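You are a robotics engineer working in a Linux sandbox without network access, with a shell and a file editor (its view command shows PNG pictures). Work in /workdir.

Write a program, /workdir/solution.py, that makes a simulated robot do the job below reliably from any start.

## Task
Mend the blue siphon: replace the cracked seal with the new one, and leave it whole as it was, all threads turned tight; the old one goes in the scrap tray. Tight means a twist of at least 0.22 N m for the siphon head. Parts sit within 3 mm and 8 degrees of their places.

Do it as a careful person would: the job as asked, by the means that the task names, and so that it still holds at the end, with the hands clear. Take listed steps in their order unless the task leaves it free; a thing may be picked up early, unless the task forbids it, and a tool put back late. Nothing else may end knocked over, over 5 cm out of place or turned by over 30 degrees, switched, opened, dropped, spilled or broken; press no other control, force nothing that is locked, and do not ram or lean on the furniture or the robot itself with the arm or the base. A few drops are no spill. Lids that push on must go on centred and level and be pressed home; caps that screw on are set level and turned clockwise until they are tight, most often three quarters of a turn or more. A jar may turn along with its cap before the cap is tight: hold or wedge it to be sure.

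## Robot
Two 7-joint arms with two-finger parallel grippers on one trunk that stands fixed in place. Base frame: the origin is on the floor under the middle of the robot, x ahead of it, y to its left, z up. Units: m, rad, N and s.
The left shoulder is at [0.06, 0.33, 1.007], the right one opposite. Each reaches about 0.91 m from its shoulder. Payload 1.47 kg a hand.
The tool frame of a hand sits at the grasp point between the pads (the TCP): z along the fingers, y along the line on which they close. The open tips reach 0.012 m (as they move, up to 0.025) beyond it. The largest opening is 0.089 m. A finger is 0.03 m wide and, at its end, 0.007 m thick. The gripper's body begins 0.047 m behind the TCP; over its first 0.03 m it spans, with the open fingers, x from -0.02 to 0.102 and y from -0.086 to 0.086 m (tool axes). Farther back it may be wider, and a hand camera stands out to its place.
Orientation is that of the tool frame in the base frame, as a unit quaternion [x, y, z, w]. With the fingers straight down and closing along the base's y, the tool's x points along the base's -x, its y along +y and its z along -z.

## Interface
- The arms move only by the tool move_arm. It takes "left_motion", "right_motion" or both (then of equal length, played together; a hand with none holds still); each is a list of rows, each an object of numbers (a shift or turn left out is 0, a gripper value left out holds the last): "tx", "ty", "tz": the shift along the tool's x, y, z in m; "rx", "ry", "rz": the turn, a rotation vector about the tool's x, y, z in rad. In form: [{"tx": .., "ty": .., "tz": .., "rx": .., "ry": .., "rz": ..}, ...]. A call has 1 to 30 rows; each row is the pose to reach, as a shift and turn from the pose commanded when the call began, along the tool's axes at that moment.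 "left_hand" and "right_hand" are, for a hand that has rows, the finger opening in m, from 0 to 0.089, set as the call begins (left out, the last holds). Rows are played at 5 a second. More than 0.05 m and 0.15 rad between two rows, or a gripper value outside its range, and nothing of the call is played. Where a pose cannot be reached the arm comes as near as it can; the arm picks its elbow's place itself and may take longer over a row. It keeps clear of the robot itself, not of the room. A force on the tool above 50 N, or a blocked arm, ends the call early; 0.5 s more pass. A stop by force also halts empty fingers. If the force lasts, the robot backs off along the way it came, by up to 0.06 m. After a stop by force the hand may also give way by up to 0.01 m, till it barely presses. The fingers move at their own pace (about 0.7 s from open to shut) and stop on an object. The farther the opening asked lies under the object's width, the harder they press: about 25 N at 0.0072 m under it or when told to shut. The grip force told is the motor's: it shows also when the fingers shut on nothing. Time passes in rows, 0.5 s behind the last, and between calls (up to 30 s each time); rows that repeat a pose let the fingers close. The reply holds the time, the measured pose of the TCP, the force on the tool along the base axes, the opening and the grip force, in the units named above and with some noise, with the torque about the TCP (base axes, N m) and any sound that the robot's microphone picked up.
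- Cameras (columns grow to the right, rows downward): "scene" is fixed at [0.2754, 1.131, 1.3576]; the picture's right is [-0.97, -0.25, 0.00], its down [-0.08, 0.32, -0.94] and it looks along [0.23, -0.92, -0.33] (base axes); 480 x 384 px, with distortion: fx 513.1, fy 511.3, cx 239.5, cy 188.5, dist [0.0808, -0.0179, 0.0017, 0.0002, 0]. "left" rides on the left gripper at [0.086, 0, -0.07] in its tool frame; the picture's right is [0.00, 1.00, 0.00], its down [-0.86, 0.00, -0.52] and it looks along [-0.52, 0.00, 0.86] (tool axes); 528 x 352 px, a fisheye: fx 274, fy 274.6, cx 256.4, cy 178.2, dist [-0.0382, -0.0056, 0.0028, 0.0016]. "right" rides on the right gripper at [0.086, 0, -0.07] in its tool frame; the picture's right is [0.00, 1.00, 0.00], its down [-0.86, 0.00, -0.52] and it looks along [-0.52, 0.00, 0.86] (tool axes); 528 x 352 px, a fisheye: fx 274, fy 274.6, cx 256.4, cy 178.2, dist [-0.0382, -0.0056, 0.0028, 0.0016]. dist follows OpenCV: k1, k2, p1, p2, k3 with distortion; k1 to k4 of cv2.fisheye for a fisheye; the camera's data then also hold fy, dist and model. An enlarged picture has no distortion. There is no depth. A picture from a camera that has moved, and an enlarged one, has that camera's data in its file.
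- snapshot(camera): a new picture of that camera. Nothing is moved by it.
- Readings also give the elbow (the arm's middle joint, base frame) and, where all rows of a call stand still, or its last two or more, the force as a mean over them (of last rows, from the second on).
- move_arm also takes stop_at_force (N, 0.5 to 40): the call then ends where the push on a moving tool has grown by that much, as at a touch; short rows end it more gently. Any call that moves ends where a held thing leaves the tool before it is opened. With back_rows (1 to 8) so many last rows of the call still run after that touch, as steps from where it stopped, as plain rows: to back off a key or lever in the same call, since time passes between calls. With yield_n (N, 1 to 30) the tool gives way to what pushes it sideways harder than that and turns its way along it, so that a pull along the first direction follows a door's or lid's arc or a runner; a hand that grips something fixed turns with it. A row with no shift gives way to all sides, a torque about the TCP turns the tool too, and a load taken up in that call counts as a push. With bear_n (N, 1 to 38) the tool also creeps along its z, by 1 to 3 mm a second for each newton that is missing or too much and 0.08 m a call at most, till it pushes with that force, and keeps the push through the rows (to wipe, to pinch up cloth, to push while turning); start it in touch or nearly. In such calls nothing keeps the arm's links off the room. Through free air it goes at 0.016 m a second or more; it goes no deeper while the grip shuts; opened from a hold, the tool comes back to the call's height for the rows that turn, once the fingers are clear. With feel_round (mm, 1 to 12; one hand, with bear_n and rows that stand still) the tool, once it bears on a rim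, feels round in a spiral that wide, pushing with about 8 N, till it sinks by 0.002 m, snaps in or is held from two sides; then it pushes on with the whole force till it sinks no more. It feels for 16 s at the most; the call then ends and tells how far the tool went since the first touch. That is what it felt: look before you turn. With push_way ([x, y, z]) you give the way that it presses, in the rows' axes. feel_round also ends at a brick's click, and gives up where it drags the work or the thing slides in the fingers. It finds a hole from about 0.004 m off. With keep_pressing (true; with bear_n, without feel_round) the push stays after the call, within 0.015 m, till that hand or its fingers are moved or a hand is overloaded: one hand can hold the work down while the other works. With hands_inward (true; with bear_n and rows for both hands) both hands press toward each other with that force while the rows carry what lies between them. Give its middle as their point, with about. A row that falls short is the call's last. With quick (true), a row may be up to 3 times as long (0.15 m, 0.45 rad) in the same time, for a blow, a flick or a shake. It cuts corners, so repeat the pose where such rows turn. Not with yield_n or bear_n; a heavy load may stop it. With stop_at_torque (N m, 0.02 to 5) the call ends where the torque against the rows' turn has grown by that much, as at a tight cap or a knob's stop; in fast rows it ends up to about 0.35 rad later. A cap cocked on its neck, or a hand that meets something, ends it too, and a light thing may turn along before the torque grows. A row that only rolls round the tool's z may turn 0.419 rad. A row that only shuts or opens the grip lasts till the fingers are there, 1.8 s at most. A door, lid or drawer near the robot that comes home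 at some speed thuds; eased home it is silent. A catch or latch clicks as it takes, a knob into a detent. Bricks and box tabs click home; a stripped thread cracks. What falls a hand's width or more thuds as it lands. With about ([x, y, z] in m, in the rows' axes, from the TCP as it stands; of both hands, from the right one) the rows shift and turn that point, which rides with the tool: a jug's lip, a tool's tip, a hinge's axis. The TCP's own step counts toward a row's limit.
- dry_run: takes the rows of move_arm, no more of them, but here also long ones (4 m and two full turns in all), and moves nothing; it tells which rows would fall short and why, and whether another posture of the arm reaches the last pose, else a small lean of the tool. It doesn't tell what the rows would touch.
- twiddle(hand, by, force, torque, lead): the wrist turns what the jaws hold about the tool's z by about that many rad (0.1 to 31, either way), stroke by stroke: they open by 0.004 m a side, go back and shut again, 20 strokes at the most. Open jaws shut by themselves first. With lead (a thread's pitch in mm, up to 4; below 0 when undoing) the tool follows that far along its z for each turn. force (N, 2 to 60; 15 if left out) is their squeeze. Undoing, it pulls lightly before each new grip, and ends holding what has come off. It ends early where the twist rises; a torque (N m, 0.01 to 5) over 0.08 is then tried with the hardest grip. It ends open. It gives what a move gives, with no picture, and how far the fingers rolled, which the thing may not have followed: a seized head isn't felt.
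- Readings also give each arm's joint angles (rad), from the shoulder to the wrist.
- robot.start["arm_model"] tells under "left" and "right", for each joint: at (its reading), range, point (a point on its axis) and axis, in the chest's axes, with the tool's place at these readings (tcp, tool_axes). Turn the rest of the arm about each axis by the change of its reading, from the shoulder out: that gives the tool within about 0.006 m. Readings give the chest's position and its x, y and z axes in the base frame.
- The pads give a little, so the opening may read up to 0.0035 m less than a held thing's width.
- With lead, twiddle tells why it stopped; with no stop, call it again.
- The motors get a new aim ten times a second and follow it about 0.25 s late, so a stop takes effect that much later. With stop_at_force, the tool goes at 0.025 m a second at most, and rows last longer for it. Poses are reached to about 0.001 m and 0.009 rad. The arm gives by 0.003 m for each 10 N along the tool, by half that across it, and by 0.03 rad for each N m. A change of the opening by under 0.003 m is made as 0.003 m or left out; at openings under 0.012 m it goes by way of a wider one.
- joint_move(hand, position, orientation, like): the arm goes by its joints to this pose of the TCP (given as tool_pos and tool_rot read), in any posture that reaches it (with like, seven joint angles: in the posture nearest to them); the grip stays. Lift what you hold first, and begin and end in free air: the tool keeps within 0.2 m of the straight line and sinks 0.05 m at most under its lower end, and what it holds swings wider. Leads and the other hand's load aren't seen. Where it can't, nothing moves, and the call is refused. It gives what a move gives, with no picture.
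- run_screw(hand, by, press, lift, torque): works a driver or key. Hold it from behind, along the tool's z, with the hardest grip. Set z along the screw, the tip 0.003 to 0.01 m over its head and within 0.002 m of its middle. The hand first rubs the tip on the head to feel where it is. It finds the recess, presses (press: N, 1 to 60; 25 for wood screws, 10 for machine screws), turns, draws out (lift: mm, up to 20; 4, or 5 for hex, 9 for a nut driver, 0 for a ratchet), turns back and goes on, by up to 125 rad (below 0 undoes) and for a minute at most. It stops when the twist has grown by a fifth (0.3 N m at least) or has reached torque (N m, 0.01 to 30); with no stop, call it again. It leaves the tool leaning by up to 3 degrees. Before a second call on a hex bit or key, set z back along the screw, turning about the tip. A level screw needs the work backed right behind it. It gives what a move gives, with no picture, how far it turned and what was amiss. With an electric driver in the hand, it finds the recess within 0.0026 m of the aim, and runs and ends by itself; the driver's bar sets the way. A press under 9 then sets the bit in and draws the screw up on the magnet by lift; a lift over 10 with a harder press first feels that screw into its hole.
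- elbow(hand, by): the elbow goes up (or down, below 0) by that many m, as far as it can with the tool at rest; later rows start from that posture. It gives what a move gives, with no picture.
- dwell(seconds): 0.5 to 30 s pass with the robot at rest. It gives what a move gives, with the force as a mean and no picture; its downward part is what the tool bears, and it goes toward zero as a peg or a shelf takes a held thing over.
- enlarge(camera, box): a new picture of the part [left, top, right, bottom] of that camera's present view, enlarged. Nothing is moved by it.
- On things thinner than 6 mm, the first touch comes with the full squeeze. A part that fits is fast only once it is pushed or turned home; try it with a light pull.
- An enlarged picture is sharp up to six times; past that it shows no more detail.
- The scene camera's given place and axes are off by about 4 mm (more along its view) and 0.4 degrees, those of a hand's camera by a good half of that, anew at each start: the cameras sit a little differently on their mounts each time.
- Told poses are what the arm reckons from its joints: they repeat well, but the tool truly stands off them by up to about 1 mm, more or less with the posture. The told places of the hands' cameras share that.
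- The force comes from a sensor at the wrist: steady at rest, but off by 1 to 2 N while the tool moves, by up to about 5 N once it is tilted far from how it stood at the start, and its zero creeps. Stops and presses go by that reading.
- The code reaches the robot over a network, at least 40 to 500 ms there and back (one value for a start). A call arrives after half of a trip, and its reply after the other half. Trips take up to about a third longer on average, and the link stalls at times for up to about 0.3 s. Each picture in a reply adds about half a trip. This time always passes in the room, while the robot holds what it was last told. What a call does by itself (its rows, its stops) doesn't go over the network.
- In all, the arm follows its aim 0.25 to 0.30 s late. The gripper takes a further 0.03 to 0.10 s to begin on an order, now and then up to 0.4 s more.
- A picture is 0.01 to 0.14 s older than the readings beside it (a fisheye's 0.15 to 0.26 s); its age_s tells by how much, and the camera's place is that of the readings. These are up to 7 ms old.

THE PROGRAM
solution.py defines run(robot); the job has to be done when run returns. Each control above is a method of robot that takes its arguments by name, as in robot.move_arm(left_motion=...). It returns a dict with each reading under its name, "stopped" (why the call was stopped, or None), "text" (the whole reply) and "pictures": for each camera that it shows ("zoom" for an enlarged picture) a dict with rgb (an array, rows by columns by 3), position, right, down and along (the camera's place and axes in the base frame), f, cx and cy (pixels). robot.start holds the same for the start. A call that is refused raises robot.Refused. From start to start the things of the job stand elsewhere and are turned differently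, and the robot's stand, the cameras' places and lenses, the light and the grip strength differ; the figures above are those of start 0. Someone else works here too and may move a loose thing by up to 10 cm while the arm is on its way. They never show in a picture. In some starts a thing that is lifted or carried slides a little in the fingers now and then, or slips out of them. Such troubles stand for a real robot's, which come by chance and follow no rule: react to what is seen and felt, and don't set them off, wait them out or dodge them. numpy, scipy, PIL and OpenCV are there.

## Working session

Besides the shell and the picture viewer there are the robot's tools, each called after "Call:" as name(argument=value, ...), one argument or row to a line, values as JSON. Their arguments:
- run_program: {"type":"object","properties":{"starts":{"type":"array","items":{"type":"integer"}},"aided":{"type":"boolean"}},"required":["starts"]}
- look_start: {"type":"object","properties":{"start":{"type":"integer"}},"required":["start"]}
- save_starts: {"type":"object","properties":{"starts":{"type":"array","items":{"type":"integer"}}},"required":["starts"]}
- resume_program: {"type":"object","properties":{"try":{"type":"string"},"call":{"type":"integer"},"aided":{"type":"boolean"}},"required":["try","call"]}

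Start 0 reads:
time: 0.0
left_tool_pos: [0.3623, 0.1496, 1.163]
left_tool_rot: [-0.001, 1.0, 0.0, 0.0]
left_contact_force: [-0.2, -0.2, 0.2]
left_ft_torque: [0.03, -0.02, 0.01]
left_grip_width: 0.0889
left_gripper_force: 0.1
left_joint angles: [0.873, -0.387, -0.246, 1.843, -0.093, 1.676, -2.505]
left_elbow: [0.029, 0.3871, 1.2979]
right_tool_pos: [0.3666, -0.1369, 1.204]
right_tool_rot: [0.0, 1.0, 0.0, 0.0]
right_contact_force: [0.1, 0.0, 0.2]
right_ft_torque: [-0.01, 0.01, 0.0]
right_grip_width: 0.0889
right_gripper_force: 0.1
right_joint angles: [1.04, -0.311, -0.356, 1.642, -0.11, 1.789, -2.468]
right_elbow: [0.0538, -0.376, 1.3009]
chest position: [-0.0001, -0.0, 1.007]
chest axes: [[1.0, -0.0002, 0.0], [0.0002, 1.0, 0.0], [0.0, 0.0, 1.0]]
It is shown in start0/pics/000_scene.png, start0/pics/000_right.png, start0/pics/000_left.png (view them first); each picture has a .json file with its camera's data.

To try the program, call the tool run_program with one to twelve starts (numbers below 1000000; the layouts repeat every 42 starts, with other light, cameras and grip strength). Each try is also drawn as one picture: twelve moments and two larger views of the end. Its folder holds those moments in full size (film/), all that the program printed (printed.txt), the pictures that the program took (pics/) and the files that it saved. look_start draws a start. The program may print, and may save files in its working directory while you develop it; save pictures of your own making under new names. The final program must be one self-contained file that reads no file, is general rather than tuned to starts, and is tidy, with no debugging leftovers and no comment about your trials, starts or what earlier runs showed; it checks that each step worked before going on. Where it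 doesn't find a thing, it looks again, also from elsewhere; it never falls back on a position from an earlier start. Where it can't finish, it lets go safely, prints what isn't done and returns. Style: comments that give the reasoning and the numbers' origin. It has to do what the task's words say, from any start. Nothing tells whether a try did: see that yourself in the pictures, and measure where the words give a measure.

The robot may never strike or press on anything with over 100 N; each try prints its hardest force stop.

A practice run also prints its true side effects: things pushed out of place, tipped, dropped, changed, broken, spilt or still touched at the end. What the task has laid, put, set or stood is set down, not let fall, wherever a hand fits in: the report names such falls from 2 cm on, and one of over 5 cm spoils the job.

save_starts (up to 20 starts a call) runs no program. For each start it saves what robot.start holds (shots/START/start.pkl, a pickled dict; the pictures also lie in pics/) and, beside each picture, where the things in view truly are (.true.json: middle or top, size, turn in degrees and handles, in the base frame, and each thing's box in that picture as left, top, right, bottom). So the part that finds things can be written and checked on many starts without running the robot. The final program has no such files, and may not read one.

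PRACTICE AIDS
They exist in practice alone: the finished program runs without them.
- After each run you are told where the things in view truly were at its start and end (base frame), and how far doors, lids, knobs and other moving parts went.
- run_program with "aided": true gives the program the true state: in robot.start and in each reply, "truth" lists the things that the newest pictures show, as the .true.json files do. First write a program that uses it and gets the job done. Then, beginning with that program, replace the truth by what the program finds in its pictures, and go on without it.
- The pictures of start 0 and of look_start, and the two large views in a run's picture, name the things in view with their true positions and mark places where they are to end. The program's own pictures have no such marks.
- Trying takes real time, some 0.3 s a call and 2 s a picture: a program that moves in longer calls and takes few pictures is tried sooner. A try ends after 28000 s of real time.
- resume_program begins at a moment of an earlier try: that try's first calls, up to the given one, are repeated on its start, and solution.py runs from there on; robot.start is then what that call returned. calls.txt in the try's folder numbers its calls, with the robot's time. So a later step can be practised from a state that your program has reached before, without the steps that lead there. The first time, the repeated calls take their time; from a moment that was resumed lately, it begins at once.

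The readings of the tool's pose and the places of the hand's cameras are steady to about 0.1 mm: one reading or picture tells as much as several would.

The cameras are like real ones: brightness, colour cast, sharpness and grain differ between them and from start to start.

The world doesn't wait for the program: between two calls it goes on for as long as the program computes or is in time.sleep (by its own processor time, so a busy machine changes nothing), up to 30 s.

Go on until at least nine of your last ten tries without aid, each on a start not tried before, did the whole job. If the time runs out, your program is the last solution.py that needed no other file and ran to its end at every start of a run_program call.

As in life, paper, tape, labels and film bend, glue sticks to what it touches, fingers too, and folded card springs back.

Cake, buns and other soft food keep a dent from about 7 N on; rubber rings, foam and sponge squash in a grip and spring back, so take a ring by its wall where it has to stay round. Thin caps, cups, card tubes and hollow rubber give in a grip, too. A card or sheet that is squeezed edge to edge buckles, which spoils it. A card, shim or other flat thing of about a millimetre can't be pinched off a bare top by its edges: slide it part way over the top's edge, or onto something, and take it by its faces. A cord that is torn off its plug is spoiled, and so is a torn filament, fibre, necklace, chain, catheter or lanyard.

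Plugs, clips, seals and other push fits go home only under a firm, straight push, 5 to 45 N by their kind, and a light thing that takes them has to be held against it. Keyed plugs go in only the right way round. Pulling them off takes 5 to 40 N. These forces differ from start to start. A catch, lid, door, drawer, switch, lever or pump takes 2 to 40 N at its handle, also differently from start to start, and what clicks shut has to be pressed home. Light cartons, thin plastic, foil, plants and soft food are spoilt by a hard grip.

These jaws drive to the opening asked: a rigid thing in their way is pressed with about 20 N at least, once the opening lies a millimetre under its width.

```bash
cd /workdir; ls -laR . | head -50; cat start0/pics/*.json; nproc; free -g; python3 -c "import cv2, numpy, scipy; print(cv2.__version__, numpy.__version__, scipy.__version__)"; pip list 2>/dev/null
```

```text
.:
total 16
drwxr-xr-x  4 agent agent 4096 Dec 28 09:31 .
drwxr-xr-x 22 root  root  4096 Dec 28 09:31 ..
drwxr-xr-x  2 agent agent 4096 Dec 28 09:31 pics
drwxr-xr-x  3 agent agent 4096 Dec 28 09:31 start0

./pics:
total 8
drwxr-xr-x 2 agent agent 4096 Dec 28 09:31 .
drwxr-xr-x 4 agent agent 4096 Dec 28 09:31 ..

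./start0:
total 12
drwxr-xr-x 3 agent agent 4096 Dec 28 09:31 .
drwxr-xr-x 4 agent agent 4096 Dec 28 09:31 ..
drwxr-xr-x 2 agent agent 4096 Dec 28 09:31 pics

./start0/pics:
total 744
drwxr-xr-x 2 agent agent   4096 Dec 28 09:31 .
drwxr-xr-x 3 agent agent   4096 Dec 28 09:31 ..
-rw-r--r-- 1 agent agent    269 Jan  1  1970 000_left.json
-rw-r--r-- 1 agent agent 251321 Jan  1  1970 000_left.png
-rw-r--r-- 1 agent agent    272 Jan  1  1970 000_right.json
-rw-r--r-- 1 agent agent 239489 Jan  1  1970 000_right.png
-rw-r--r-- 1 agent agent    276 Jan  1  1970 000_scene.json
-rw-r--r-- 1 agent agent 242344 Jan  1  1970 000_scene.png
{"position": [0.2766, 0.1502, 1.2331], "right": [-0.0002, 1.0, 0.0005], "down": [0.856, -0.0001, 0.517], "along": [0.517, 0.0006, -0.856], "f": 274.0, "cx": 256.4, "cy": 178.2, "fy": 274.6, "dist": [-0.0382, -0.0056, 0.0028, 0.0016], "model": "fisheye", "age_s": 0.235}{"position": [0.2808, -0.1363, 1.2743], "right": [0.0008, 1.0, 0.001], "down": [0.8554, -0.0012, 0.5179], "along": [0.5179, 0.0004, -0.8554], "f": 274.0, "cx": 256.4, "cy": 178.2, "fy": 274.6, "dist": [-0.0382, -0.0056, 0.0028, 0.0016], "model": "fisheye", "age_s": 0.219}{"position": [0.2754, 1.131, 1.3576], "right": [-0.9688, -0.2479, 0.0], "down": [-0.0813, 0.3179, -0.9446], "along": [0.2341, -0.9152, -0.3281], "f": 513.1, "cx": 239.5, "cy": 188.5, "fy": 511.3, "dist": [0.0808, -0.0179, 0.0017, 0.0002, 0], "model": "radial", "age_s": 0.098}2
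               total        used        free      shared  buff/cache   available
Mem:               3           0           3           0           0           3
Swap:              0           0           0
4.12.0 2.3.5 1.16.1
```

View /workdir/start0/pics/000_scene.png

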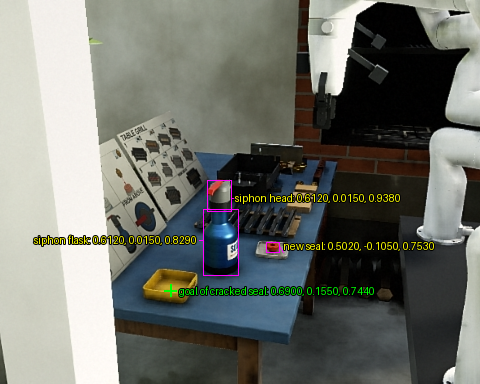

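View /workdir/start0/pics/000_right.png

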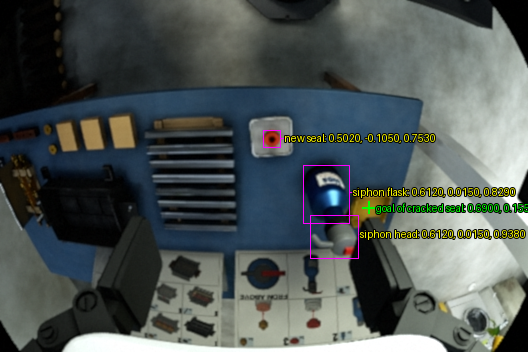

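View /workdir/start0/pics/000_left.png

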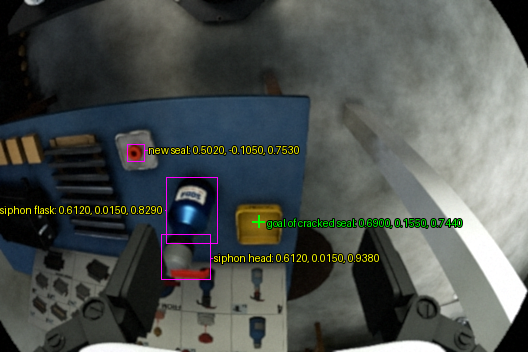

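Call:
save_starts(
  starts=[0,1,2,3,4,5,6,7,8,9,10,11,12,13,14,15,16,17,18,19],
)

```text
shots/0: start.pkl, pics/000_scene.true.json, pics/000_right.true.json, pics/000_left.true.json
shots/1: start.pkl, pics/000_scene.true.json, pics/000_right.true.json, pics/000_left.true.json
shots/2: start.pkl, pics/000_scene.true.json, pics/000_right.true.json, pics/000_left.true.json
shots/3: start.pkl, pics/000_scene.true.json, pics/000_right.true.json, pics/000_left.true.json
shots/4: start.pkl, pics/000_scene.true.json, pics/000_right.true.json, pics/000_left.true.json
shots/5: start.pkl, pics/000_scene.true.json, pics/000_right.true.json, pics/000_left.true.json
shots/6: start.pkl, pics/000_scene.true.json, pics/000_right.true.json, pics/000_left.true.json
shots/7: start.pkl, pics/000_scene.true.json, pics/000_right.true.json, pics/000_left.true.json
shots/8: start.pkl, pics/000_scene.true.json, pics/000_right.true.json, pics/000_left.true.json
shots/9: start.pkl, pics/000_scene.true.json, pics/000_right.true.json, pics/000_left.true.json
shots/10: start.pkl, pics/000_scene.true.json, pics/000_right.true.json, pics/000_left.true.json
shots/11: start.pkl, pics/000_scene.true.json, pics/000_right.true.json, pics/000_left.true.json
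shots/12: start.pkl, pics/000_scene.true.json, pics/000_right.true.json, pics/000_left.true.json
shots/13: start.pkl, pics/000_scene.true.json, pics/000_right.true.json, pics/000_left.true.json
shots/14: start.pkl, pics/000_scene.true.json, pics/000_right.true.json, pics/000_left.true.json
shots/15: start.pkl, pics/000_scene.true.json, pics/000_right.true.json, pics/000_left.true.json
shots/16: start.pkl, pics/000_scene.true.json, pics/000_right.true.json, pics/000_left.true.json
shots/17: start.pkl, pics/000_scene.true.json, pics/000_right.true.json, pics/000_left.true.json
shots/18: start.pkl, pics/000_scene.true.json, pics/000_right.true.json, pics/000_left.true.json
shots/19: start.pkl, pics/000_scene.true.json, pics/000_right.true.json, pics/000_left.true.json
```

Call:
save_starts(
  starts=[20,21,22,23,24,25,26,27,28,29,30,31,32,33,34,35,36,37,38,39],
)

```text
shots/20: start.pkl, pics/000_scene.true.json, pics/000_right.true.json, pics/000_left.true.json
shots/21: start.pkl, pics/000_scene.true.json, pics/000_right.true.json, pics/000_left.true.json
shots/22: start.pkl, pics/000_scene.true.json, pics/000_right.true.json, pics/000_left.true.json
shots/23: start.pkl, pics/000_scene.true.json, pics/000_right.true.json, pics/000_left.true.json
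shots/24: start.pkl, pics/000_scene.true.json, pics/000_right.true.json, pics/000_left.true.json
shots/25: start.pkl, pics/000_scene.true.json, pics/000_right.true.json, pics/000_left.true.json
shots/26: start.pkl, pics/000_scene.true.json, pics/000_right.true.json, pics/000_left.true.json
shots/27: start.pkl, pics/000_scene.true.json, pics/000_right.true.json, pics/000_left.true.json
shots/28: start.pkl, pics/000_scene.true.json, pics/000_right.true.json, pics/000_left.true.json
shots/29: start.pkl, pics/000_scene.true.json, pics/000_right.true.json, pics/000_left.true.json
shots/30: start.pkl, pics/000_scene.true.json, pics/000_right.true.json, pics/000_left.true.json
shots/31: start.pkl, pics/000_scene.true.json, pics/000_right.true.json, pics/000_left.true.json
shots/32: start.pkl, pics/000_scene.true.json, pics/000_right.true.json, pics/000_left.true.json
shots/33: start.pkl, pics/000_scene.true.json, pics/000_right.true.json, pics/000_left.true.json
shots/34: start.pkl, pics/000_scene.true.json, pics/000_right.true.json, pics/000_left.true.json
shots/35: start.pkl, pics/000_scene.true.json, pics/000_right.true.json, pics/000_left.true.json
shots/36: start.pkl, pics/000_scene.true.json, pics/000_right.true.json, pics/000_left.true.json
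shots/37: start.pkl, pics/000_scene.true.json, pics/000_right.true.json, pics/000_left.true.json
shots/38: start.pkl, pics/000_scene.true.json, pics/000_right.true.json, pics/000_left.true.json
shots/39: start.pkl, pics/000_scene.true.json, pics/000_right.true.json, pics/000_left.true.json
```

```bash
cd /workdir; ls shots/0 shots/0/pics; cat shots/0/pics/*.true.json; python3 -c "
import pickle
d=pickle.load(open('shots/0/start.pkl','rb'))
for k,v in d.items():
    if k=='pictures':
        for c,p in v.items(): print(c,{a:(b if a!='rgb' else b.shape) for a,b in p.items()})
    else: print(k,repr(v))
"
```

```text
shots/0:
pics
start.pkl

shots/0/pics:
000_left.json
000_left.png
000_left.true.json
000_right.json
000_right.png
000_right.true.json
000_scene.json
000_scene.png
000_scene.true.json
{"time_s": 0.0, "things": [{"name": "siphon flask", "centre": [0.612, 0.015, 0.829], "size": [0.088, 0.088, 0.178], "yaw": -98.0, "tilt": 0, "foot_top_z": [0.74, 0.918], "box": [166, 177, 217, 243]}, {"name": "new seal", "centre": [0.502, -0.105, 0.753], "size": [0.034, 0.034, 0.018], "yaw": -85.0, "tilt": 0, "foot_top_z": [0.744, 0.762], "box": [127, 144, 144, 161]}, {"name": "siphon head", "centre": [0.612, 0.015, 0.938], "size": [0.117, 0.052, 0.07], "yaw": -98.0, "tilt": 0, "foot_top_z": [0.903, 0.973], "box": [161, 234, 210, 279]}, {"name": "scrap", "top": [0.69, 0.155, 0.744], "size": [0.094, 0.094], "yaw": -90.0}]}{"time_s": 0.0, "things": [{"name": "siphon flask", "centre": [0.612, 0.015, 0.829], "size": [0.088, 0.088, 0.178], "yaw": -98.0, "tilt": 0, "foot_top_z": [0.74, 0.918], "box": [303, 165, 349, 223]}, {"name": "new seal", "centre": [0.502, -0.105, 0.753], "size": [0.034, 0.034, 0.018], "yaw": -85.0, "tilt": 0, "foot_top_z": [0.744, 0.762], "box": [263, 130, 280, 147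]}, {"name": "siphon head", "centre": [0.612, 0.015, 0.938], "size": [0.117, 0.052, 0.07], "yaw": -98.0, "tilt": 0, "foot_top_z": [0.903, 0.973], "box": [310, 215, 358, 258]}, {"name": "scrap", "top": [0.69, 0.155, 0.744], "size": [0.094, 0.094], "yaw": -90.0}]}{"time_s": 0.0, "things": [{"name": "siphon flask", "centre": [0.612, 0.015, 0.829], "size": [0.088, 0.088, 0.178], "yaw": -98.0, "tilt": 0, "foot_top_z": [0.74, 0.918], "box": [203, 209, 238, 275]}, {"name": "new seal", "centre": [0.502, -0.105, 0.753], "size": [0.034, 0.034, 0.018], "yaw": -85.0, "tilt": 0, "foot_top_z": [0.744, 0.762], "box": [266, 242, 279, 252]}, {"name": "siphon head", "centre": [0.612, 0.015, 0.938], "size": [0.117, 0.052, 0.07], "yaw": -98.0, "tilt": 0, "foot_top_z": [0.903, 0.973], "box": [207, 180, 231, 211]}, {"name": "scrap", "top": [0.69, 0.155, 0.744], "size": [0.094, 0.094], "yaw": -90.0}]}stopped None
text 'time: 0.0\nleft_tool_pos: [0.3623, 0.1496, 1.163]\nleft_tool_rot: [-0.001, 1.0, 0.0, 0.0]\nleft_contact_force: [-0.2, -0.2, 0.2]\nleft_ft_torque: [0.03, -0.02, 0.01]\nleft_grip_width: 0.0889\nleft_gripper_force: 0.1\nleft_joint angles: [0.873, -0.387, -0.246, 1.843, -0.093, 1.676, -2.505]\nleft_elbow: [0.029, 0.3871, 1.2979]\nright_tool_pos: [0.3666, -0.1369, 1.204]\nright_tool_rot: [0.0, 1.0, 0.0, 0.0]\nright_contact_force: [0.1, 0.0, 0.2]\nright_ft_torque: [-0.01, 0.01, 0.0]\nright_grip_width: 0.0889\nright_gripper_force: 0.1\nright_joint angles: [1.04, -0.311, -0.356, 1.642, -0.11, 1.789, -2.468]\nright_elbow: [0.0538, -0.376, 1.3009]\nchest position: [-0.0001, -0.0, 1.007]\nchest axes: [[1.0, -0.0002, 0.0], [0.0002, 1.0, 0.0], [0.0, 0.0, 1.0]]'
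time 0.0
left_tool_pos [0.3623, 0.1496, 1.163]
left_tool_rot [-0.001, 1.0, 0.0, 0.0]
left_contact_force [-0.2, -0.2, 0.2]
left_ft_torque [0.03, -0.02, 0.01]
left_grip_width 0.0889
left_gripper_force 0.1
left_joint angles [0.873, -0.387, -0.246, 1.843, -0.093, 1.676, -2.505]
left_elbow [0.029, 0.3871, 1.2979]
right_tool_pos [0.3666, -0.1369, 1.204]
right_tool_rot [0.0, 1.0, 0.0, 0.0]
right_contact_force [0.1, 0.0, 0.2]
right_ft_torque [-0.01, 0.01, 0.0]
right_grip_width 0.0889
right_gripper_force 0.1
right_joint angles [1.04, -0.311, -0.356, 1.642, -0.11, 1.789, -2.468]
right_elbow [0.0538, -0.376, 1.3009]
chest position [-0.0001, -0.0, 1.007]
chest axes [[1.0, -0.0002, 0.0], [0.0002, 1.0, 0.0], [0.0, 0.0, 1.0]]
scene {'position': array([0.2754, 1.131 , 1.3576]), 'right': array([-0.9688, -0.2479,  0.    ]), 'down': array([-0.0813,  0.3179, -0.9446]), 'along': array([ 0.2341, -0.9152, -0.3281]), 'f': 513.1, 'cx': 239.5, 'cy': 188.5, 'fy': 511.3, 'dist': array([ 0.0808, -0.0179,  0.0017,  0.0002,  0.    ]), 'model': 'radial', 'age_s': 0.098, 'rgb': (384, 480, 3)}
right {'position': array([ 0.2808, -0.1363,  1.2743]), 'right': array([8.e-04, 1.e+00, 1.e-03]), 'down': array([ 0.8554, -0.0012,  0.5179]), 'along': array([ 5.179e-01,  4.000e-04, -8.554e-01]), 'f': 274.0, 'cx': 256.4, 'cy': 178.2, 'fy': 274.6, 'dist': array([-0.0382, -0.0056,  0.0028,  0.0016]), 'model': 'fisheye', 'age_s': 0.219, 'rgb': (352, 528, 3)}
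left {'position': array([0.2766, 0.1502, 1.2331]), 'right': array([-2.e-04,  1.e+00,  5.e-04]), 'down': array([ 8.56e-01, -1.00e-04,  5.17e-01]), 'along': array([ 5.17e-01,  6.00e-04, -8.56e-01]), 'f': 274.0, 'cx': 256.4, 'cy': 178.2, 'fy': 274.6, 'dist': array([-0.0382, -0.0056,  0.0028,  0.0016]), 'model': 'fisheye', 'age_s': 0.235, 'rgb': (352, 528, 3)}
arm_model {'left': {'at': [0.87284, -0.38676, -0.24539, 1.84272, -0.0918, 1.67482, -2.5049], 'range': [[-3.05433, 3.05433], [-2.02458, 2.05949], [-3.05433, 3.05433], [-0.05236, 3.15905], [-3.05433, 3.05433], [-1.65806, 3.10669], [-3.05433, 3.05433]], 'point': [[0.06, 0.33, 0.0], [0.06, 0.33, 0.0], [-0.011, 0.4147, 0.2714], [0.0291, 0.3867, 0.2906], [0.301, 0.195, 0.4028], [0.301, 0.195, 0.4028], [0.3622, 0.1499, 0.3058]], 'axis': [[0.0, 0.0, -1.0], [0.7662, 0.6426, 0.0], [0.2423, -0.2889, -0.9262], [0.5986, 0.7958, -0.0916], [-0.8005, 0.5903, -0.1037], [0.5935, 0.8048, -0.0004], [0.0003, 0.0003, 1.0]], 'slides': [False, False, False, False, False, False, False], 'tcp': [0.3621, 0.1498, 0.156], 'tool_axes': [[-1.0, -0.0012, 0.0003], [-0.0012, 1.0, -0.0003], [-0.0003, -0.0003, -1.0]]}, 'right': {'at': [1.03987, -0.31102, -0.35692, 1.6427, -0.10961, 1.78931, -2.46702], 'range': [[-3.05433, 3.05433], [-2.02458, 2.05949], [-3.05433, 3.05433], [-0.05236, 3.15905], [-3.05433, 3.05433], [-1.65806, 3.10669], [-3.05433, 3.05433]], 'point': [[0.06, -0.33, 0.0], [0.06, -0.33, 0.0], [0.0146, -0.4073, 0.2789], [0.0541, -0.3762, 0.294], [0.3074, -0.1845, 0.4437], [0.3074, -0.1845, 0.4437], [0.3668, -0.1369, 0.3467]], 'axis': [[0.0, 0.0, 1.0], [-0.8623, 0.5064, 0.0], [-0.1549, -0.2639, 0.952], [-0.6395, 0.7613, 0.1069], [0.7622, 0.6097, 0.2175], [-0.6247, 0.7809, 0.0002], [0.0005, 0.0006, -1.0]], 'slides': [False, False, False, False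, False, False, False], 'tcp': [0.3669, -0.1369, 0.1969], 'tool_axes': [[-1.0, -0.0002, -0.0005], [-0.0002, 1.0, 0.0006], [0.0005, 0.0006, -1.0]]}}
```

Call:
save_starts(
  starts=[40,41],
)

```text
shots/40: start.pkl, pics/000_scene.true.json, pics/000_right.true.json, pics/000_left.true.json
shots/41: start.pkl, pics/000_scene.true.json, pics/000_right.true.json, pics/000_left.true.json
```

```bash
cd /workdir; cat > tab.py <<'E'
import json,glob,pickle
for s in range(42):
    th={}
    for c in ['scene','left','right']:
        try: d=json.load(open(f'shots/{s}/pics/000_{c}.true.json'))
        except: continue
        for t in d['things']: th.setdefault(t['name'],dict(t,cams='')); th[t['name']]['cams']+=c[0]
    print(s, ' | '.join(f"{n[-5:]} {t.get('centre',t.get('top'))} {t['size']} {t['yaw']} {t['cams']}" for n,t in sorted(th.items())))
E
python3 tab.py
```

```text
0  seal [0.502, -0.105, 0.753] [0.034, 0.034, 0.018] -85.0 slr | scrap [0.69, 0.155, 0.744] [0.094, 0.094] -90.0 slr | flask [0.612, 0.015, 0.829] [0.088, 0.088, 0.178] -98.0 slr |  head [0.612, 0.015, 0.938] [0.117, 0.052, 0.07] -98.0 slr
1  seal [0.465, -0.098, 0.753] [0.034, 0.034, 0.018] -83.0 slr | scrap [0.64, 0.055, 0.744] [0.094, 0.094] -90.0 slr | flask [0.473, 0.045, 0.829] [0.088, 0.088, 0.178] -103.0 slr |  head [0.473, 0.045, 0.938] [0.117, 0.052, 0.07] -103.0 slr
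2  seal [0.607, -0.04, 0.753] [0.034, 0.034, 0.018] -94.0 slr | scrap [0.69, 0.205, 0.744] [0.094, 0.094] -90.0 slr | flask [0.5, 0.188, 0.829] [0.088, 0.088, 0.178] -52.0 slr |  head [0.501, 0.187, 0.938] [0.117, 0.052, 0.07] -52.0 slr
3 e bar [0.484, -0.33, 0.757] [0.016, 0.19, 0.021] 0.0 slr |  seal [0.655, -0.091, 0.753] [0.034, 0.034, 0.018] -58.0 slr | scrap [0.69, 0.105, 0.744] [0.094, 0.094] -90.0 slr | flask [0.525, -0.004, 0.829] [0.088, 0.088, 0.178] -96.0 slr |  head [0.525, -0.004, 0.938] [0.117, 0.052, 0.07] -96.0 slr
4 e bar [0.434, -0.28, 0.757] [0.016, 0.19, 0.021] 0.0 ssslllrrr |  seal [0.448, -0.107, 0.753] [0.034, 0.034, 0.018] -103.0 slr | scrap [0.64, 0.155, 0.744] [0.094, 0.094] -90.0 slr | flask [0.514, 0.133, 0.829] [0.088, 0.088, 0.178] -105.0 slr |  head [0.514, 0.133, 0.938] [0.117, 0.052, 0.07] -105.0 slr |  dish [0.448, -0.107, 0.746] [0.085, 0.085, 0.012] -103.0 slr
5  seal [0.661, -0.113, 0.753] [0.034, 0.034, 0.018] -63.0 slr | scrap [0.658, 0.035, 0.744] [0.094, 0.094] 66.0 slr | flask [0.515, 0.063, 0.829] [0.088, 0.088, 0.178] -113.0 slr |  head [0.515, 0.063, 0.938] [0.117, 0.052, 0.07] -113.0 slr
6  seal [0.498, -0.223, 0.753] [0.034, 0.034, 0.018] -77.0 slr | scrap [0.685, -0.124, 0.744] [0.094, 0.094] -20.0 slr | flask [0.479, -0.048, 0.829] [0.088, 0.088, 0.178] -84.0 slr |  head [0.479, -0.048, 0.938] [0.117, 0.052, 0.07] -84.0 slr
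7  seal [0.389, -0.193, 0.753] [0.034, 0.034, 0.018] -105.0 slr | scrap [0.59, 0.005, 0.744] [0.094, 0.094] -90.0 slr | flask [0.454, -0.025, 0.829] [0.088, 0.088, 0.178] -114.0 slr |  head [0.453, -0.026, 0.938] [0.117, 0.052, 0.07] -114.0 slr |  dish [0.389, -0.193, 0.746] [0.085, 0.085, 0.012] -105.0 slr
8  seal [0.625, -0.095, 0.753] [0.034, 0.034, 0.018] -107.0 slr | scrap [0.716, 0.032, 0.744] [0.094, 0.094] -80.0 slr | flask [0.562, 0.044, 0.829] [0.088, 0.088, 0.178] -99.0 slr |  head [0.562, 0.043, 0.938] [0.117, 0.052, 0.07] -99.0 slr
9  seal [0.399, -0.162, 0.753] [0.034, 0.034, 0.018] -123.0 slr | scrap [0.554, -0.023, 0.744] [0.094, 0.094] -67.0 slr | flask [0.396, 0.012, 0.829] [0.088, 0.088, 0.178] -113.0 slr |  head [0.396, 0.012, 0.938] [0.117, 0.052, 0.07] -113.0 slr
10  rest [0.51, -0.28, 0.746] [0.148, 0.3, 0.012] -90.0 slr | e bar [0.384, -0.28, 0.757] [0.016, 0.19, 0.021] 0.0 ssssslllllrrrrr |  seal [0.533, -0.114, 0.753] [0.034, 0.034, 0.018] -68.0 slr | scrap [0.59, 0.155, 0.744] [0.094, 0.094] -90.0 slr | flask [0.447, 0.154, 0.829] [0.088, 0.088, 0.178] -60.0 slr |  head [0.447, 0.154, 0.938] [0.117, 0.052, 0.07] -60.0 slr |  dish [0.533, -0.114, 0.746] [0.085, 0.085, 0.012] -68.0 slr
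11 e bar [0.534, -0.28, 0.757] [0.016, 0.19, 0.021] 0.0 slr |  seal [0.734, -0.078, 0.753] [0.034, 0.034, 0.018] -121.0 slr | scrap [0.74, 0.155, 0.744] [0.094, 0.094] -90.0 slr | flask [0.597, 0.042, 0.829] [0.088, 0.088, 0.178] -58.0 slr |  head [0.597, 0.042, 0.938] [0.117, 0.052, 0.07] -58.0 slr
12 e bar [0.434, -0.43, 0.757] [0.016, 0.19, 0.021] 0.0 slr |  seal [0.53, -0.264, 0.753] [0.034, 0.034, 0.018] -75.0 slr | scrap [0.615, -0.06, 0.744] [0.094, 0.094] 36.0 slr |  tray [0.615, -0.06, 0.754] [0.1, 0.1, 0.028] 36.0 slr | flask [0.456, -0.127, 0.829] [0.088, 0.088, 0.178] -110.0 slr |  head [0.456, -0.128, 0.938] [0.117, 0.052, 0.07] -110.0 slr
13 e bar [0.434, -0.28, 0.757] [0.016, 0.19, 0.021] 0.0 ssllrr |  seal [0.49, -0.067, 0.753] [0.034, 0.034, 0.018] -88.0 slr | scrap [0.64, 0.155, 0.744] [0.094, 0.094] -90.0 slr | flask [0.501, 0.158, 0.829] [0.088, 0.088, 0.178] -84.0 slr |  head [0.501, 0.157, 0.938] [0.117, 0.052, 0.07] -84.0 slr |  dish [0.49, -0.067, 0.746] [0.085, 0.085, 0.012] -88.0 slr
14 e bar [0.484, -0.23, 0.757] [0.016, 0.19, 0.021] 0.0 ssssllllrrrr |  seal [0.509, -0.058, 0.753] [0.034, 0.034, 0.018] -72.0 slr | scrap [0.686, 0.103, 0.744] [0.094, 0.094] -106.0 slr | flask [0.55, 0.139, 0.829] [0.088, 0.088, 0.178] -70.0 slr |  head [0.55, 0.139, 0.938] [0.117, 0.052, 0.07] -70.0 slr |  dish [0.509, -0.058, 0.746] [0.085, 0.085, 0.012] -72.0 slr
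15  rest [0.51, -0.38, 0.746] [0.148, 0.3, 0.012] -90.0 slr | e bar [0.384, -0.38, 0.757] [0.016, 0.19, 0.021] 0.0 ssssssllllllrrrrrr |  seal [0.377, -0.184, 0.753] [0.034, 0.034, 0.018] -86.0 slr | scrap [0.532, -0.065, 0.744] [0.094, 0.094] 28.0 slr | flask [0.382, -0.073, 0.829] [0.088, 0.088, 0.178] -93.0 slr |  head [0.382, -0.073, 0.938] [0.117, 0.052, 0.07] -93.0 slr |  dish [0.377, -0.184, 0.746] [0.085, 0.085, 0.012] -86.0 slr
16  seal [0.553, -0.085, 0.753] [0.034, 0.034, 0.018] -91.0 slr | scrap [0.575, 0.052, 0.744] [0.094, 0.094] -72.0 slr | flask [0.42, 0.042, 0.829] [0.088, 0.088, 0.178] -61.0 slr |  head [0.42, 0.042, 0.938] [0.117, 0.052, 0.07] -61.0 slr
17 e bar [0.534, -0.33, 0.757] [0.016, 0.19, 0.021] 0.0 slr |  seal [0.735, -0.049, 0.753] [0.034, 0.034, 0.018] -90.0 slr | scrap [0.74, 0.105, 0.744] [0.094, 0.094] -90.0 slr | flask [0.614, 0.008, 0.829] [0.088, 0.088, 0.178] -68.0 slr |  head [0.614, 0.007, 0.938] [0.117, 0.052, 0.07] -68.0 slr
18  seal [0.636, -0.255, 0.753] [0.034, 0.034, 0.018] -79.0 slr | scrap [0.499, -0.114, 0.744] [0.094, 0.094] 128.0 slr |  tray [0.499, -0.114, 0.754] [0.1, 0.1, 0.028] 128.0 slr | flask [0.675, -0.065, 0.829] [0.088, 0.088, 0.178] -88.0 slr |  head [0.675, -0.066, 0.938] [0.117, 0.052, 0.07] -88.0 slr
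19 e bar [0.434, -0.33, 0.757] [0.016, 0.19, 0.021] 0.0 ssslllrrr |  seal [0.583, -0.153, 0.753] [0.034, 0.034, 0.018] -90.0 slr | scrap [0.629, -0.014, 0.744] [0.094, 0.094] -28.0 slr | flask [0.482, 0.099, 0.829] [0.088, 0.088, 0.178] -67.0 slr |  head [0.482, 0.098, 0.938] [0.117, 0.052, 0.07] -67.0 slr |  dish [0.583, -0.153, 0.746] [0.085, 0.085, 0.012] -90.0 slr
20 e bar [0.434, -0.38, 0.757] [0.016, 0.19, 0.021] 0.0 ssslllrrr |  seal [0.485, -0.167, 0.753] [0.034, 0.034, 0.018] -88.0 slr | scrap [0.64, 0.055, 0.744] [0.094, 0.094] -90.0 slr | flask [0.452, -0.028, 0.829] [0.088, 0.088, 0.178] -121.0 slr |  head [0.452, -0.029, 0.938] [0.117, 0.052, 0.07] -121.0 slr |  dish [0.485, -0.167, 0.746] [0.085, 0.085, 0.012] -88.0 slr
21  seal [0.699, -0.14, 0.753] [0.034, 0.034, 0.018] -121.0 slr | scrap [0.74, 0.105, 0.744] [0.094, 0.094] -90.0 slr | flask [0.569, 0.092, 0.829] [0.088, 0.088, 0.178] -77.0 slr |  head [0.569, 0.091, 0.938] [0.117, 0.052, 0.07] -77.0 slr
22 e bar [0.484, -0.33, 0.757] [0.016, 0.19, 0.021] 0.0 ssllrr |  seal [0.674, -0.021, 0.753] [0.034, 0.034, 0.018] -111.0 slr | scrap [0.69, 0.105, 0.744] [0.094, 0.094] -90.0 slr | flask [0.516, -0.02, 0.829] [0.088, 0.088, 0.178] -46.0 slr |  head [0.516, -0.02, 0.938] [0.117, 0.052, 0.07] -46.0 slr
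23 e bar [0.434, -0.23, 0.757] [0.016, 0.19, 0.021] 0.0 ssssslllllrrrrr |  seal [0.445, -0.056, 0.753] [0.034, 0.034, 0.018] -106.0 slr | scrap [0.623, 0.126, 0.744] [0.094, 0.094] -108.0 slr | flask [0.451, 0.092, 0.829] [0.088, 0.088, 0.178] -112.0 slr |  head [0.451, 0.092, 0.938] [0.117, 0.052, 0.07] -112.0 slr |  dish [0.445, -0.056, 0.746] [0.085, 0.085, 0.012] -106.0 slr
24 e bar [0.484, -0.28, 0.757] [0.016, 0.19, 0.021] 0.0 ssslllrrr |  seal [0.52, -0.024, 0.753] [0.034, 0.034, 0.018] -57.0 slr | scrap [0.69, 0.155, 0.744] [0.094, 0.094] -90.0 slr | flask [0.533, 0.145, 0.829] [0.088, 0.088, 0.178] -88.0 slr |  head [0.533, 0.144, 0.938] [0.117, 0.052, 0.07] -88.0 slr |  dish [0.52, -0.024, 0.746] [0.085, 0.085, 0.012] -57.0 slr
25 e bar [0.534, -0.28, 0.757] [0.016, 0.19, 0.021] 0.0 ssllrr |  seal [0.572, -0.101, 0.753] [0.034, 0.034, 0.018] -98.0 slr | scrap [0.74, 0.155, 0.744] [0.094, 0.094] -90.0 slr | flask [0.597, 0.013, 0.829] [0.088, 0.088, 0.178] -92.0 slr |  head [0.597, 0.013, 0.938] [0.117, 0.052, 0.07] -92.0 slr |  dish [0.572, -0.101, 0.746] [0.085, 0.085, 0.012] -98.0 slr
26 e bar [0.484, -0.38, 0.757] [0.016, 0.19, 0.021] 0.0 slr |  seal [0.515, -0.211, 0.753] [0.034, 0.034, 0.018] -91.0 slr | scrap [0.508, -0.056, 0.744] [0.094, 0.094] 153.0 slr |  tray [0.508, -0.056, 0.754] [0.1, 0.1, 0.028] 153.0 slr | flask [0.684, -0.105, 0.829] [0.088, 0.088, 0.178] -85.0 slr |  head [0.684, -0.105, 0.938] [0.117, 0.052, 0.07] -85.0 slr |  dish [0.515, -0.211, 0.746] [0.085, 0.085, 0.012] -91.0 slr
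27 e bar [0.434, -0.43, 0.757] [0.016, 0.19, 0.021] 0.0 ssllrr |  seal [0.451, -0.266, 0.753] [0.034, 0.034, 0.018] -105.0 slr | scrap [0.451, -0.103, 0.744] [0.094, 0.094] 93.0 slr | flask [0.607, -0.134, 0.829] [0.088, 0.088, 0.178] -82.0 slr |  head [0.607, -0.134, 0.938] [0.117, 0.052, 0.07] -82.0 slr |  dish [0.451, -0.266, 0.746] [0.085, 0.085, 0.012] -105.0 slr
28  seal [0.541, -0.117, 0.753] [0.034, 0.034, 0.018] -123.0 slr | scrap [0.74, 0.055, 0.744] [0.094, 0.094] -90.0 slr | flask [0.576, 0.06, 0.829] [0.088, 0.088, 0.178] -121.0 slr |  head [0.576, 0.059, 0.938] [0.117, 0.052, 0.07] -121.0 slr
29 e bar [0.534, -0.33, 0.757] [0.016, 0.19, 0.021] 0.0 slr |  seal [0.672, -0.034, 0.753] [0.034, 0.034, 0.018] -88.0 slr | scrap [0.74, 0.105, 0.744] [0.094, 0.094] -90.0 slr | flask [0.608, 0.083, 0.829] [0.088, 0.088, 0.178] -112.0 slr |  head [0.608, 0.082, 0.938] [0.117, 0.052, 0.07] -112.0 slr
30  seal [0.668, -0.062, 0.753] [0.034, 0.034, 0.018] -78.0 slr | scrap [0.69, 0.105, 0.744] [0.094, 0.094] -90.0 slr | flask [0.515, -0.014, 0.829] [0.088, 0.088, 0.178] -120.0 slr |  head [0.515, -0.015, 0.938] [0.117, 0.052, 0.07] -120.0 slr
31  seal [0.597, -0.15, 0.753] [0.034, 0.034, 0.018] -85.0 slr | scrap [0.74, 0.105, 0.744] [0.094, 0.094] -90.0 slr | flask [0.547, 0.075, 0.829] [0.088, 0.088, 0.178] -55.0 slr |  head [0.547, 0.075, 0.938] [0.117, 0.052, 0.07] -55.0 slr
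32  seal [0.645, -0.03, 0.753] [0.034, 0.034, 0.018] -110.0 slr | scrap [0.64, 0.105, 0.744] [0.094, 0.094] -90.0 slr | flask [0.48, -0.009, 0.829] [0.088, 0.088, 0.178] -83.0 slr |  head [0.48, -0.01, 0.938] [0.117, 0.052, 0.07] -83.0 slr
33  seal [0.543, -0.209, 0.753] [0.034, 0.034, 0.018] -63.0 slr | scrap [0.671, -0.05, 0.744] [0.094, 0.094] 178.0 slr | flask [0.5, -0.03, 0.829] [0.088, 0.088, 0.178] -119.0 slr |  head [0.5, -0.031, 0.938] [0.117, 0.052, 0.07] -119.0 slr
34  seal [0.575, -0.205, 0.753] [0.034, 0.034, 0.018] -98.0 slr | scrap [0.641, 0.004, 0.744] [0.094, 0.094] 43.0 slr |  tray [0.641, 0.004, 0.754] [0.1, 0.1, 0.028] 43.0 slr | flask [0.484, -0.082, 0.829] [0.088, 0.088, 0.178] -94.0 slr |  head [0.484, -0.083, 0.938] [0.117, 0.052, 0.07] -94.0 slr
35  seal [0.666, -0.21, 0.753] [0.034, 0.034, 0.018] -78.0 slr | scrap [0.74, 0.055, 0.744] [0.094, 0.094] -90.0 slr | flask [0.642, -0.077, 0.829] [0.088, 0.088, 0.178] -122.0 slr |  head [0.642, -0.077, 0.938] [0.117, 0.052, 0.07] -122.0 slr
36 e bar [0.384, -0.23, 0.757] [0.016, 0.19, 0.021] 0.0 ssllrr |  seal [0.489, 0.0, 0.753] [0.034, 0.034, 0.018] -127.0 slr | scrap [0.59, 0.205, 0.744] [0.094, 0.094] -90.0 slr | flask [0.4, 0.14, 0.829] [0.088, 0.088, 0.178] -56.0 slr |  head [0.401, 0.139, 0.938] [0.117, 0.052, 0.07] -56.0 slr |  dish [0.489, 0.0, 0.746] [0.085, 0.085, 0.012] -127.0 slr
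37  seal [0.691, -0.256, 0.753] [0.034, 0.034, 0.018] -76.0 slr | scrap [0.756, -0.096, 0.744] [0.094, 0.094] 99.0 slr | flask [0.606, -0.12, 0.829] [0.088, 0.088, 0.178] -78.0 slr |  head [0.606, -0.121, 0.938] [0.117, 0.052, 0.07] -78.0 slr
38  seal [0.428, -0.198, 0.753] [0.034, 0.034, 0.018] -106.0 slr | scrap [0.639, -0.093, 0.744] [0.094, 0.094] -97.0 slr | flask [0.451, -0.012, 0.829] [0.088, 0.088, 0.178] -130.0 slr |  head [0.451, -0.012, 0.938] [0.117, 0.052, 0.07] -130.0 slr |  dish [0.428, -0.198, 0.746] [0.085, 0.085, 0.012] -106.0 slr
39  seal [0.53, -0.205, 0.753] [0.034, 0.034, 0.018] -96.0 slr | scrap [0.672, -0.057, 0.744] [0.094, 0.094] 168.0 slr | flask [0.499, -0.029, 0.829] [0.088, 0.088, 0.178] -40.0 slr |  head [0.5, -0.03, 0.938] [0.117, 0.052, 0.07] -40.0 slr |  dish [0.53, -0.205, 0.746] [0.085, 0.085, 0.012] -96.0 slr
40  seal [0.547, -0.041, 0.753] [0.034, 0.034, 0.018] -83.0 slr | scrap [0.74, 0.155, 0.744] [0.094, 0.094] -90.0 slr | flask [0.588, 0.114, 0.829] [0.088, 0.088, 0.178] -64.0 slr |  head [0.589, 0.114, 0.938] [0.117, 0.052, 0.07] -64.0 slr
41 e bar [0.484, -0.28, 0.757] [0.016, 0.19, 0.021] 0.0 ssssllllrrrr |  seal [0.516, -0.109, 0.753] [0.034, 0.034, 0.018] -106.0 slr | scrap [0.69, 0.155, 0.744] [0.094, 0.094] -90.0 slr | flask [0.562, 0.03, 0.829] [0.088, 0.088, 0.178] -60.0 slr |  head [0.563, 0.03, 0.938] [0.117, 0.052, 0.07] -60.0 slr |  dish [0.516, -0.109, 0.746] [0.085, 0.085, 0.012] -106.0 slr
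```

```bash
cd /workdir; mkdir -p my; cat > mont.py <<'E'
import sys,cv2,numpy as np
def mont(files,cols,out,scale=1.0,labels=None):
    ims=[cv2.imread(f) if isinstance(f,str) else f for f in files]
    h=max(i.shape[0] for i in ims); w=max(i.shape[1] for i in ims)
    rows=(len(ims)+cols-1)//cols
    M=np.zeros((rows*h,cols*w,3),np.uint8)
    for k,i in enumerate(ims):
        i=i.copy()
        if labels: cv2.putText(i,str(labels[k]),(4,18),0,0.6,(0,255,255),2)
        M[k//cols*h:k//cols*h+i.shape[0],k%cols*w:k%cols*w+i.shape[1]]=i
    if scale!=1: M=cv2.resize(M,None,fx=scale,fy=scale,interpolation=cv2.INTER_AREA if scale<1 else cv2.INTER_CUBIC)
    cv2.imwrite(out,M)
if __name__=='__main__':
    out=sys.argv[1]; cols=int(sys.argv[2]); sc=float(sys.argv[3]); f=sys.argv[4:]
    mont(f,cols,out,sc,[x.split('/')[-1][:-4] for x in f])
E
python3 -c "
from mont import mont
for c in ['scene','left']:
  mont([f'shots/{s}/pics/000_{c}.png' for s in range(1,13)],4,f'my/m_{c}.png',1,list(range(1,13)))
"
```

```text
(no output)
```

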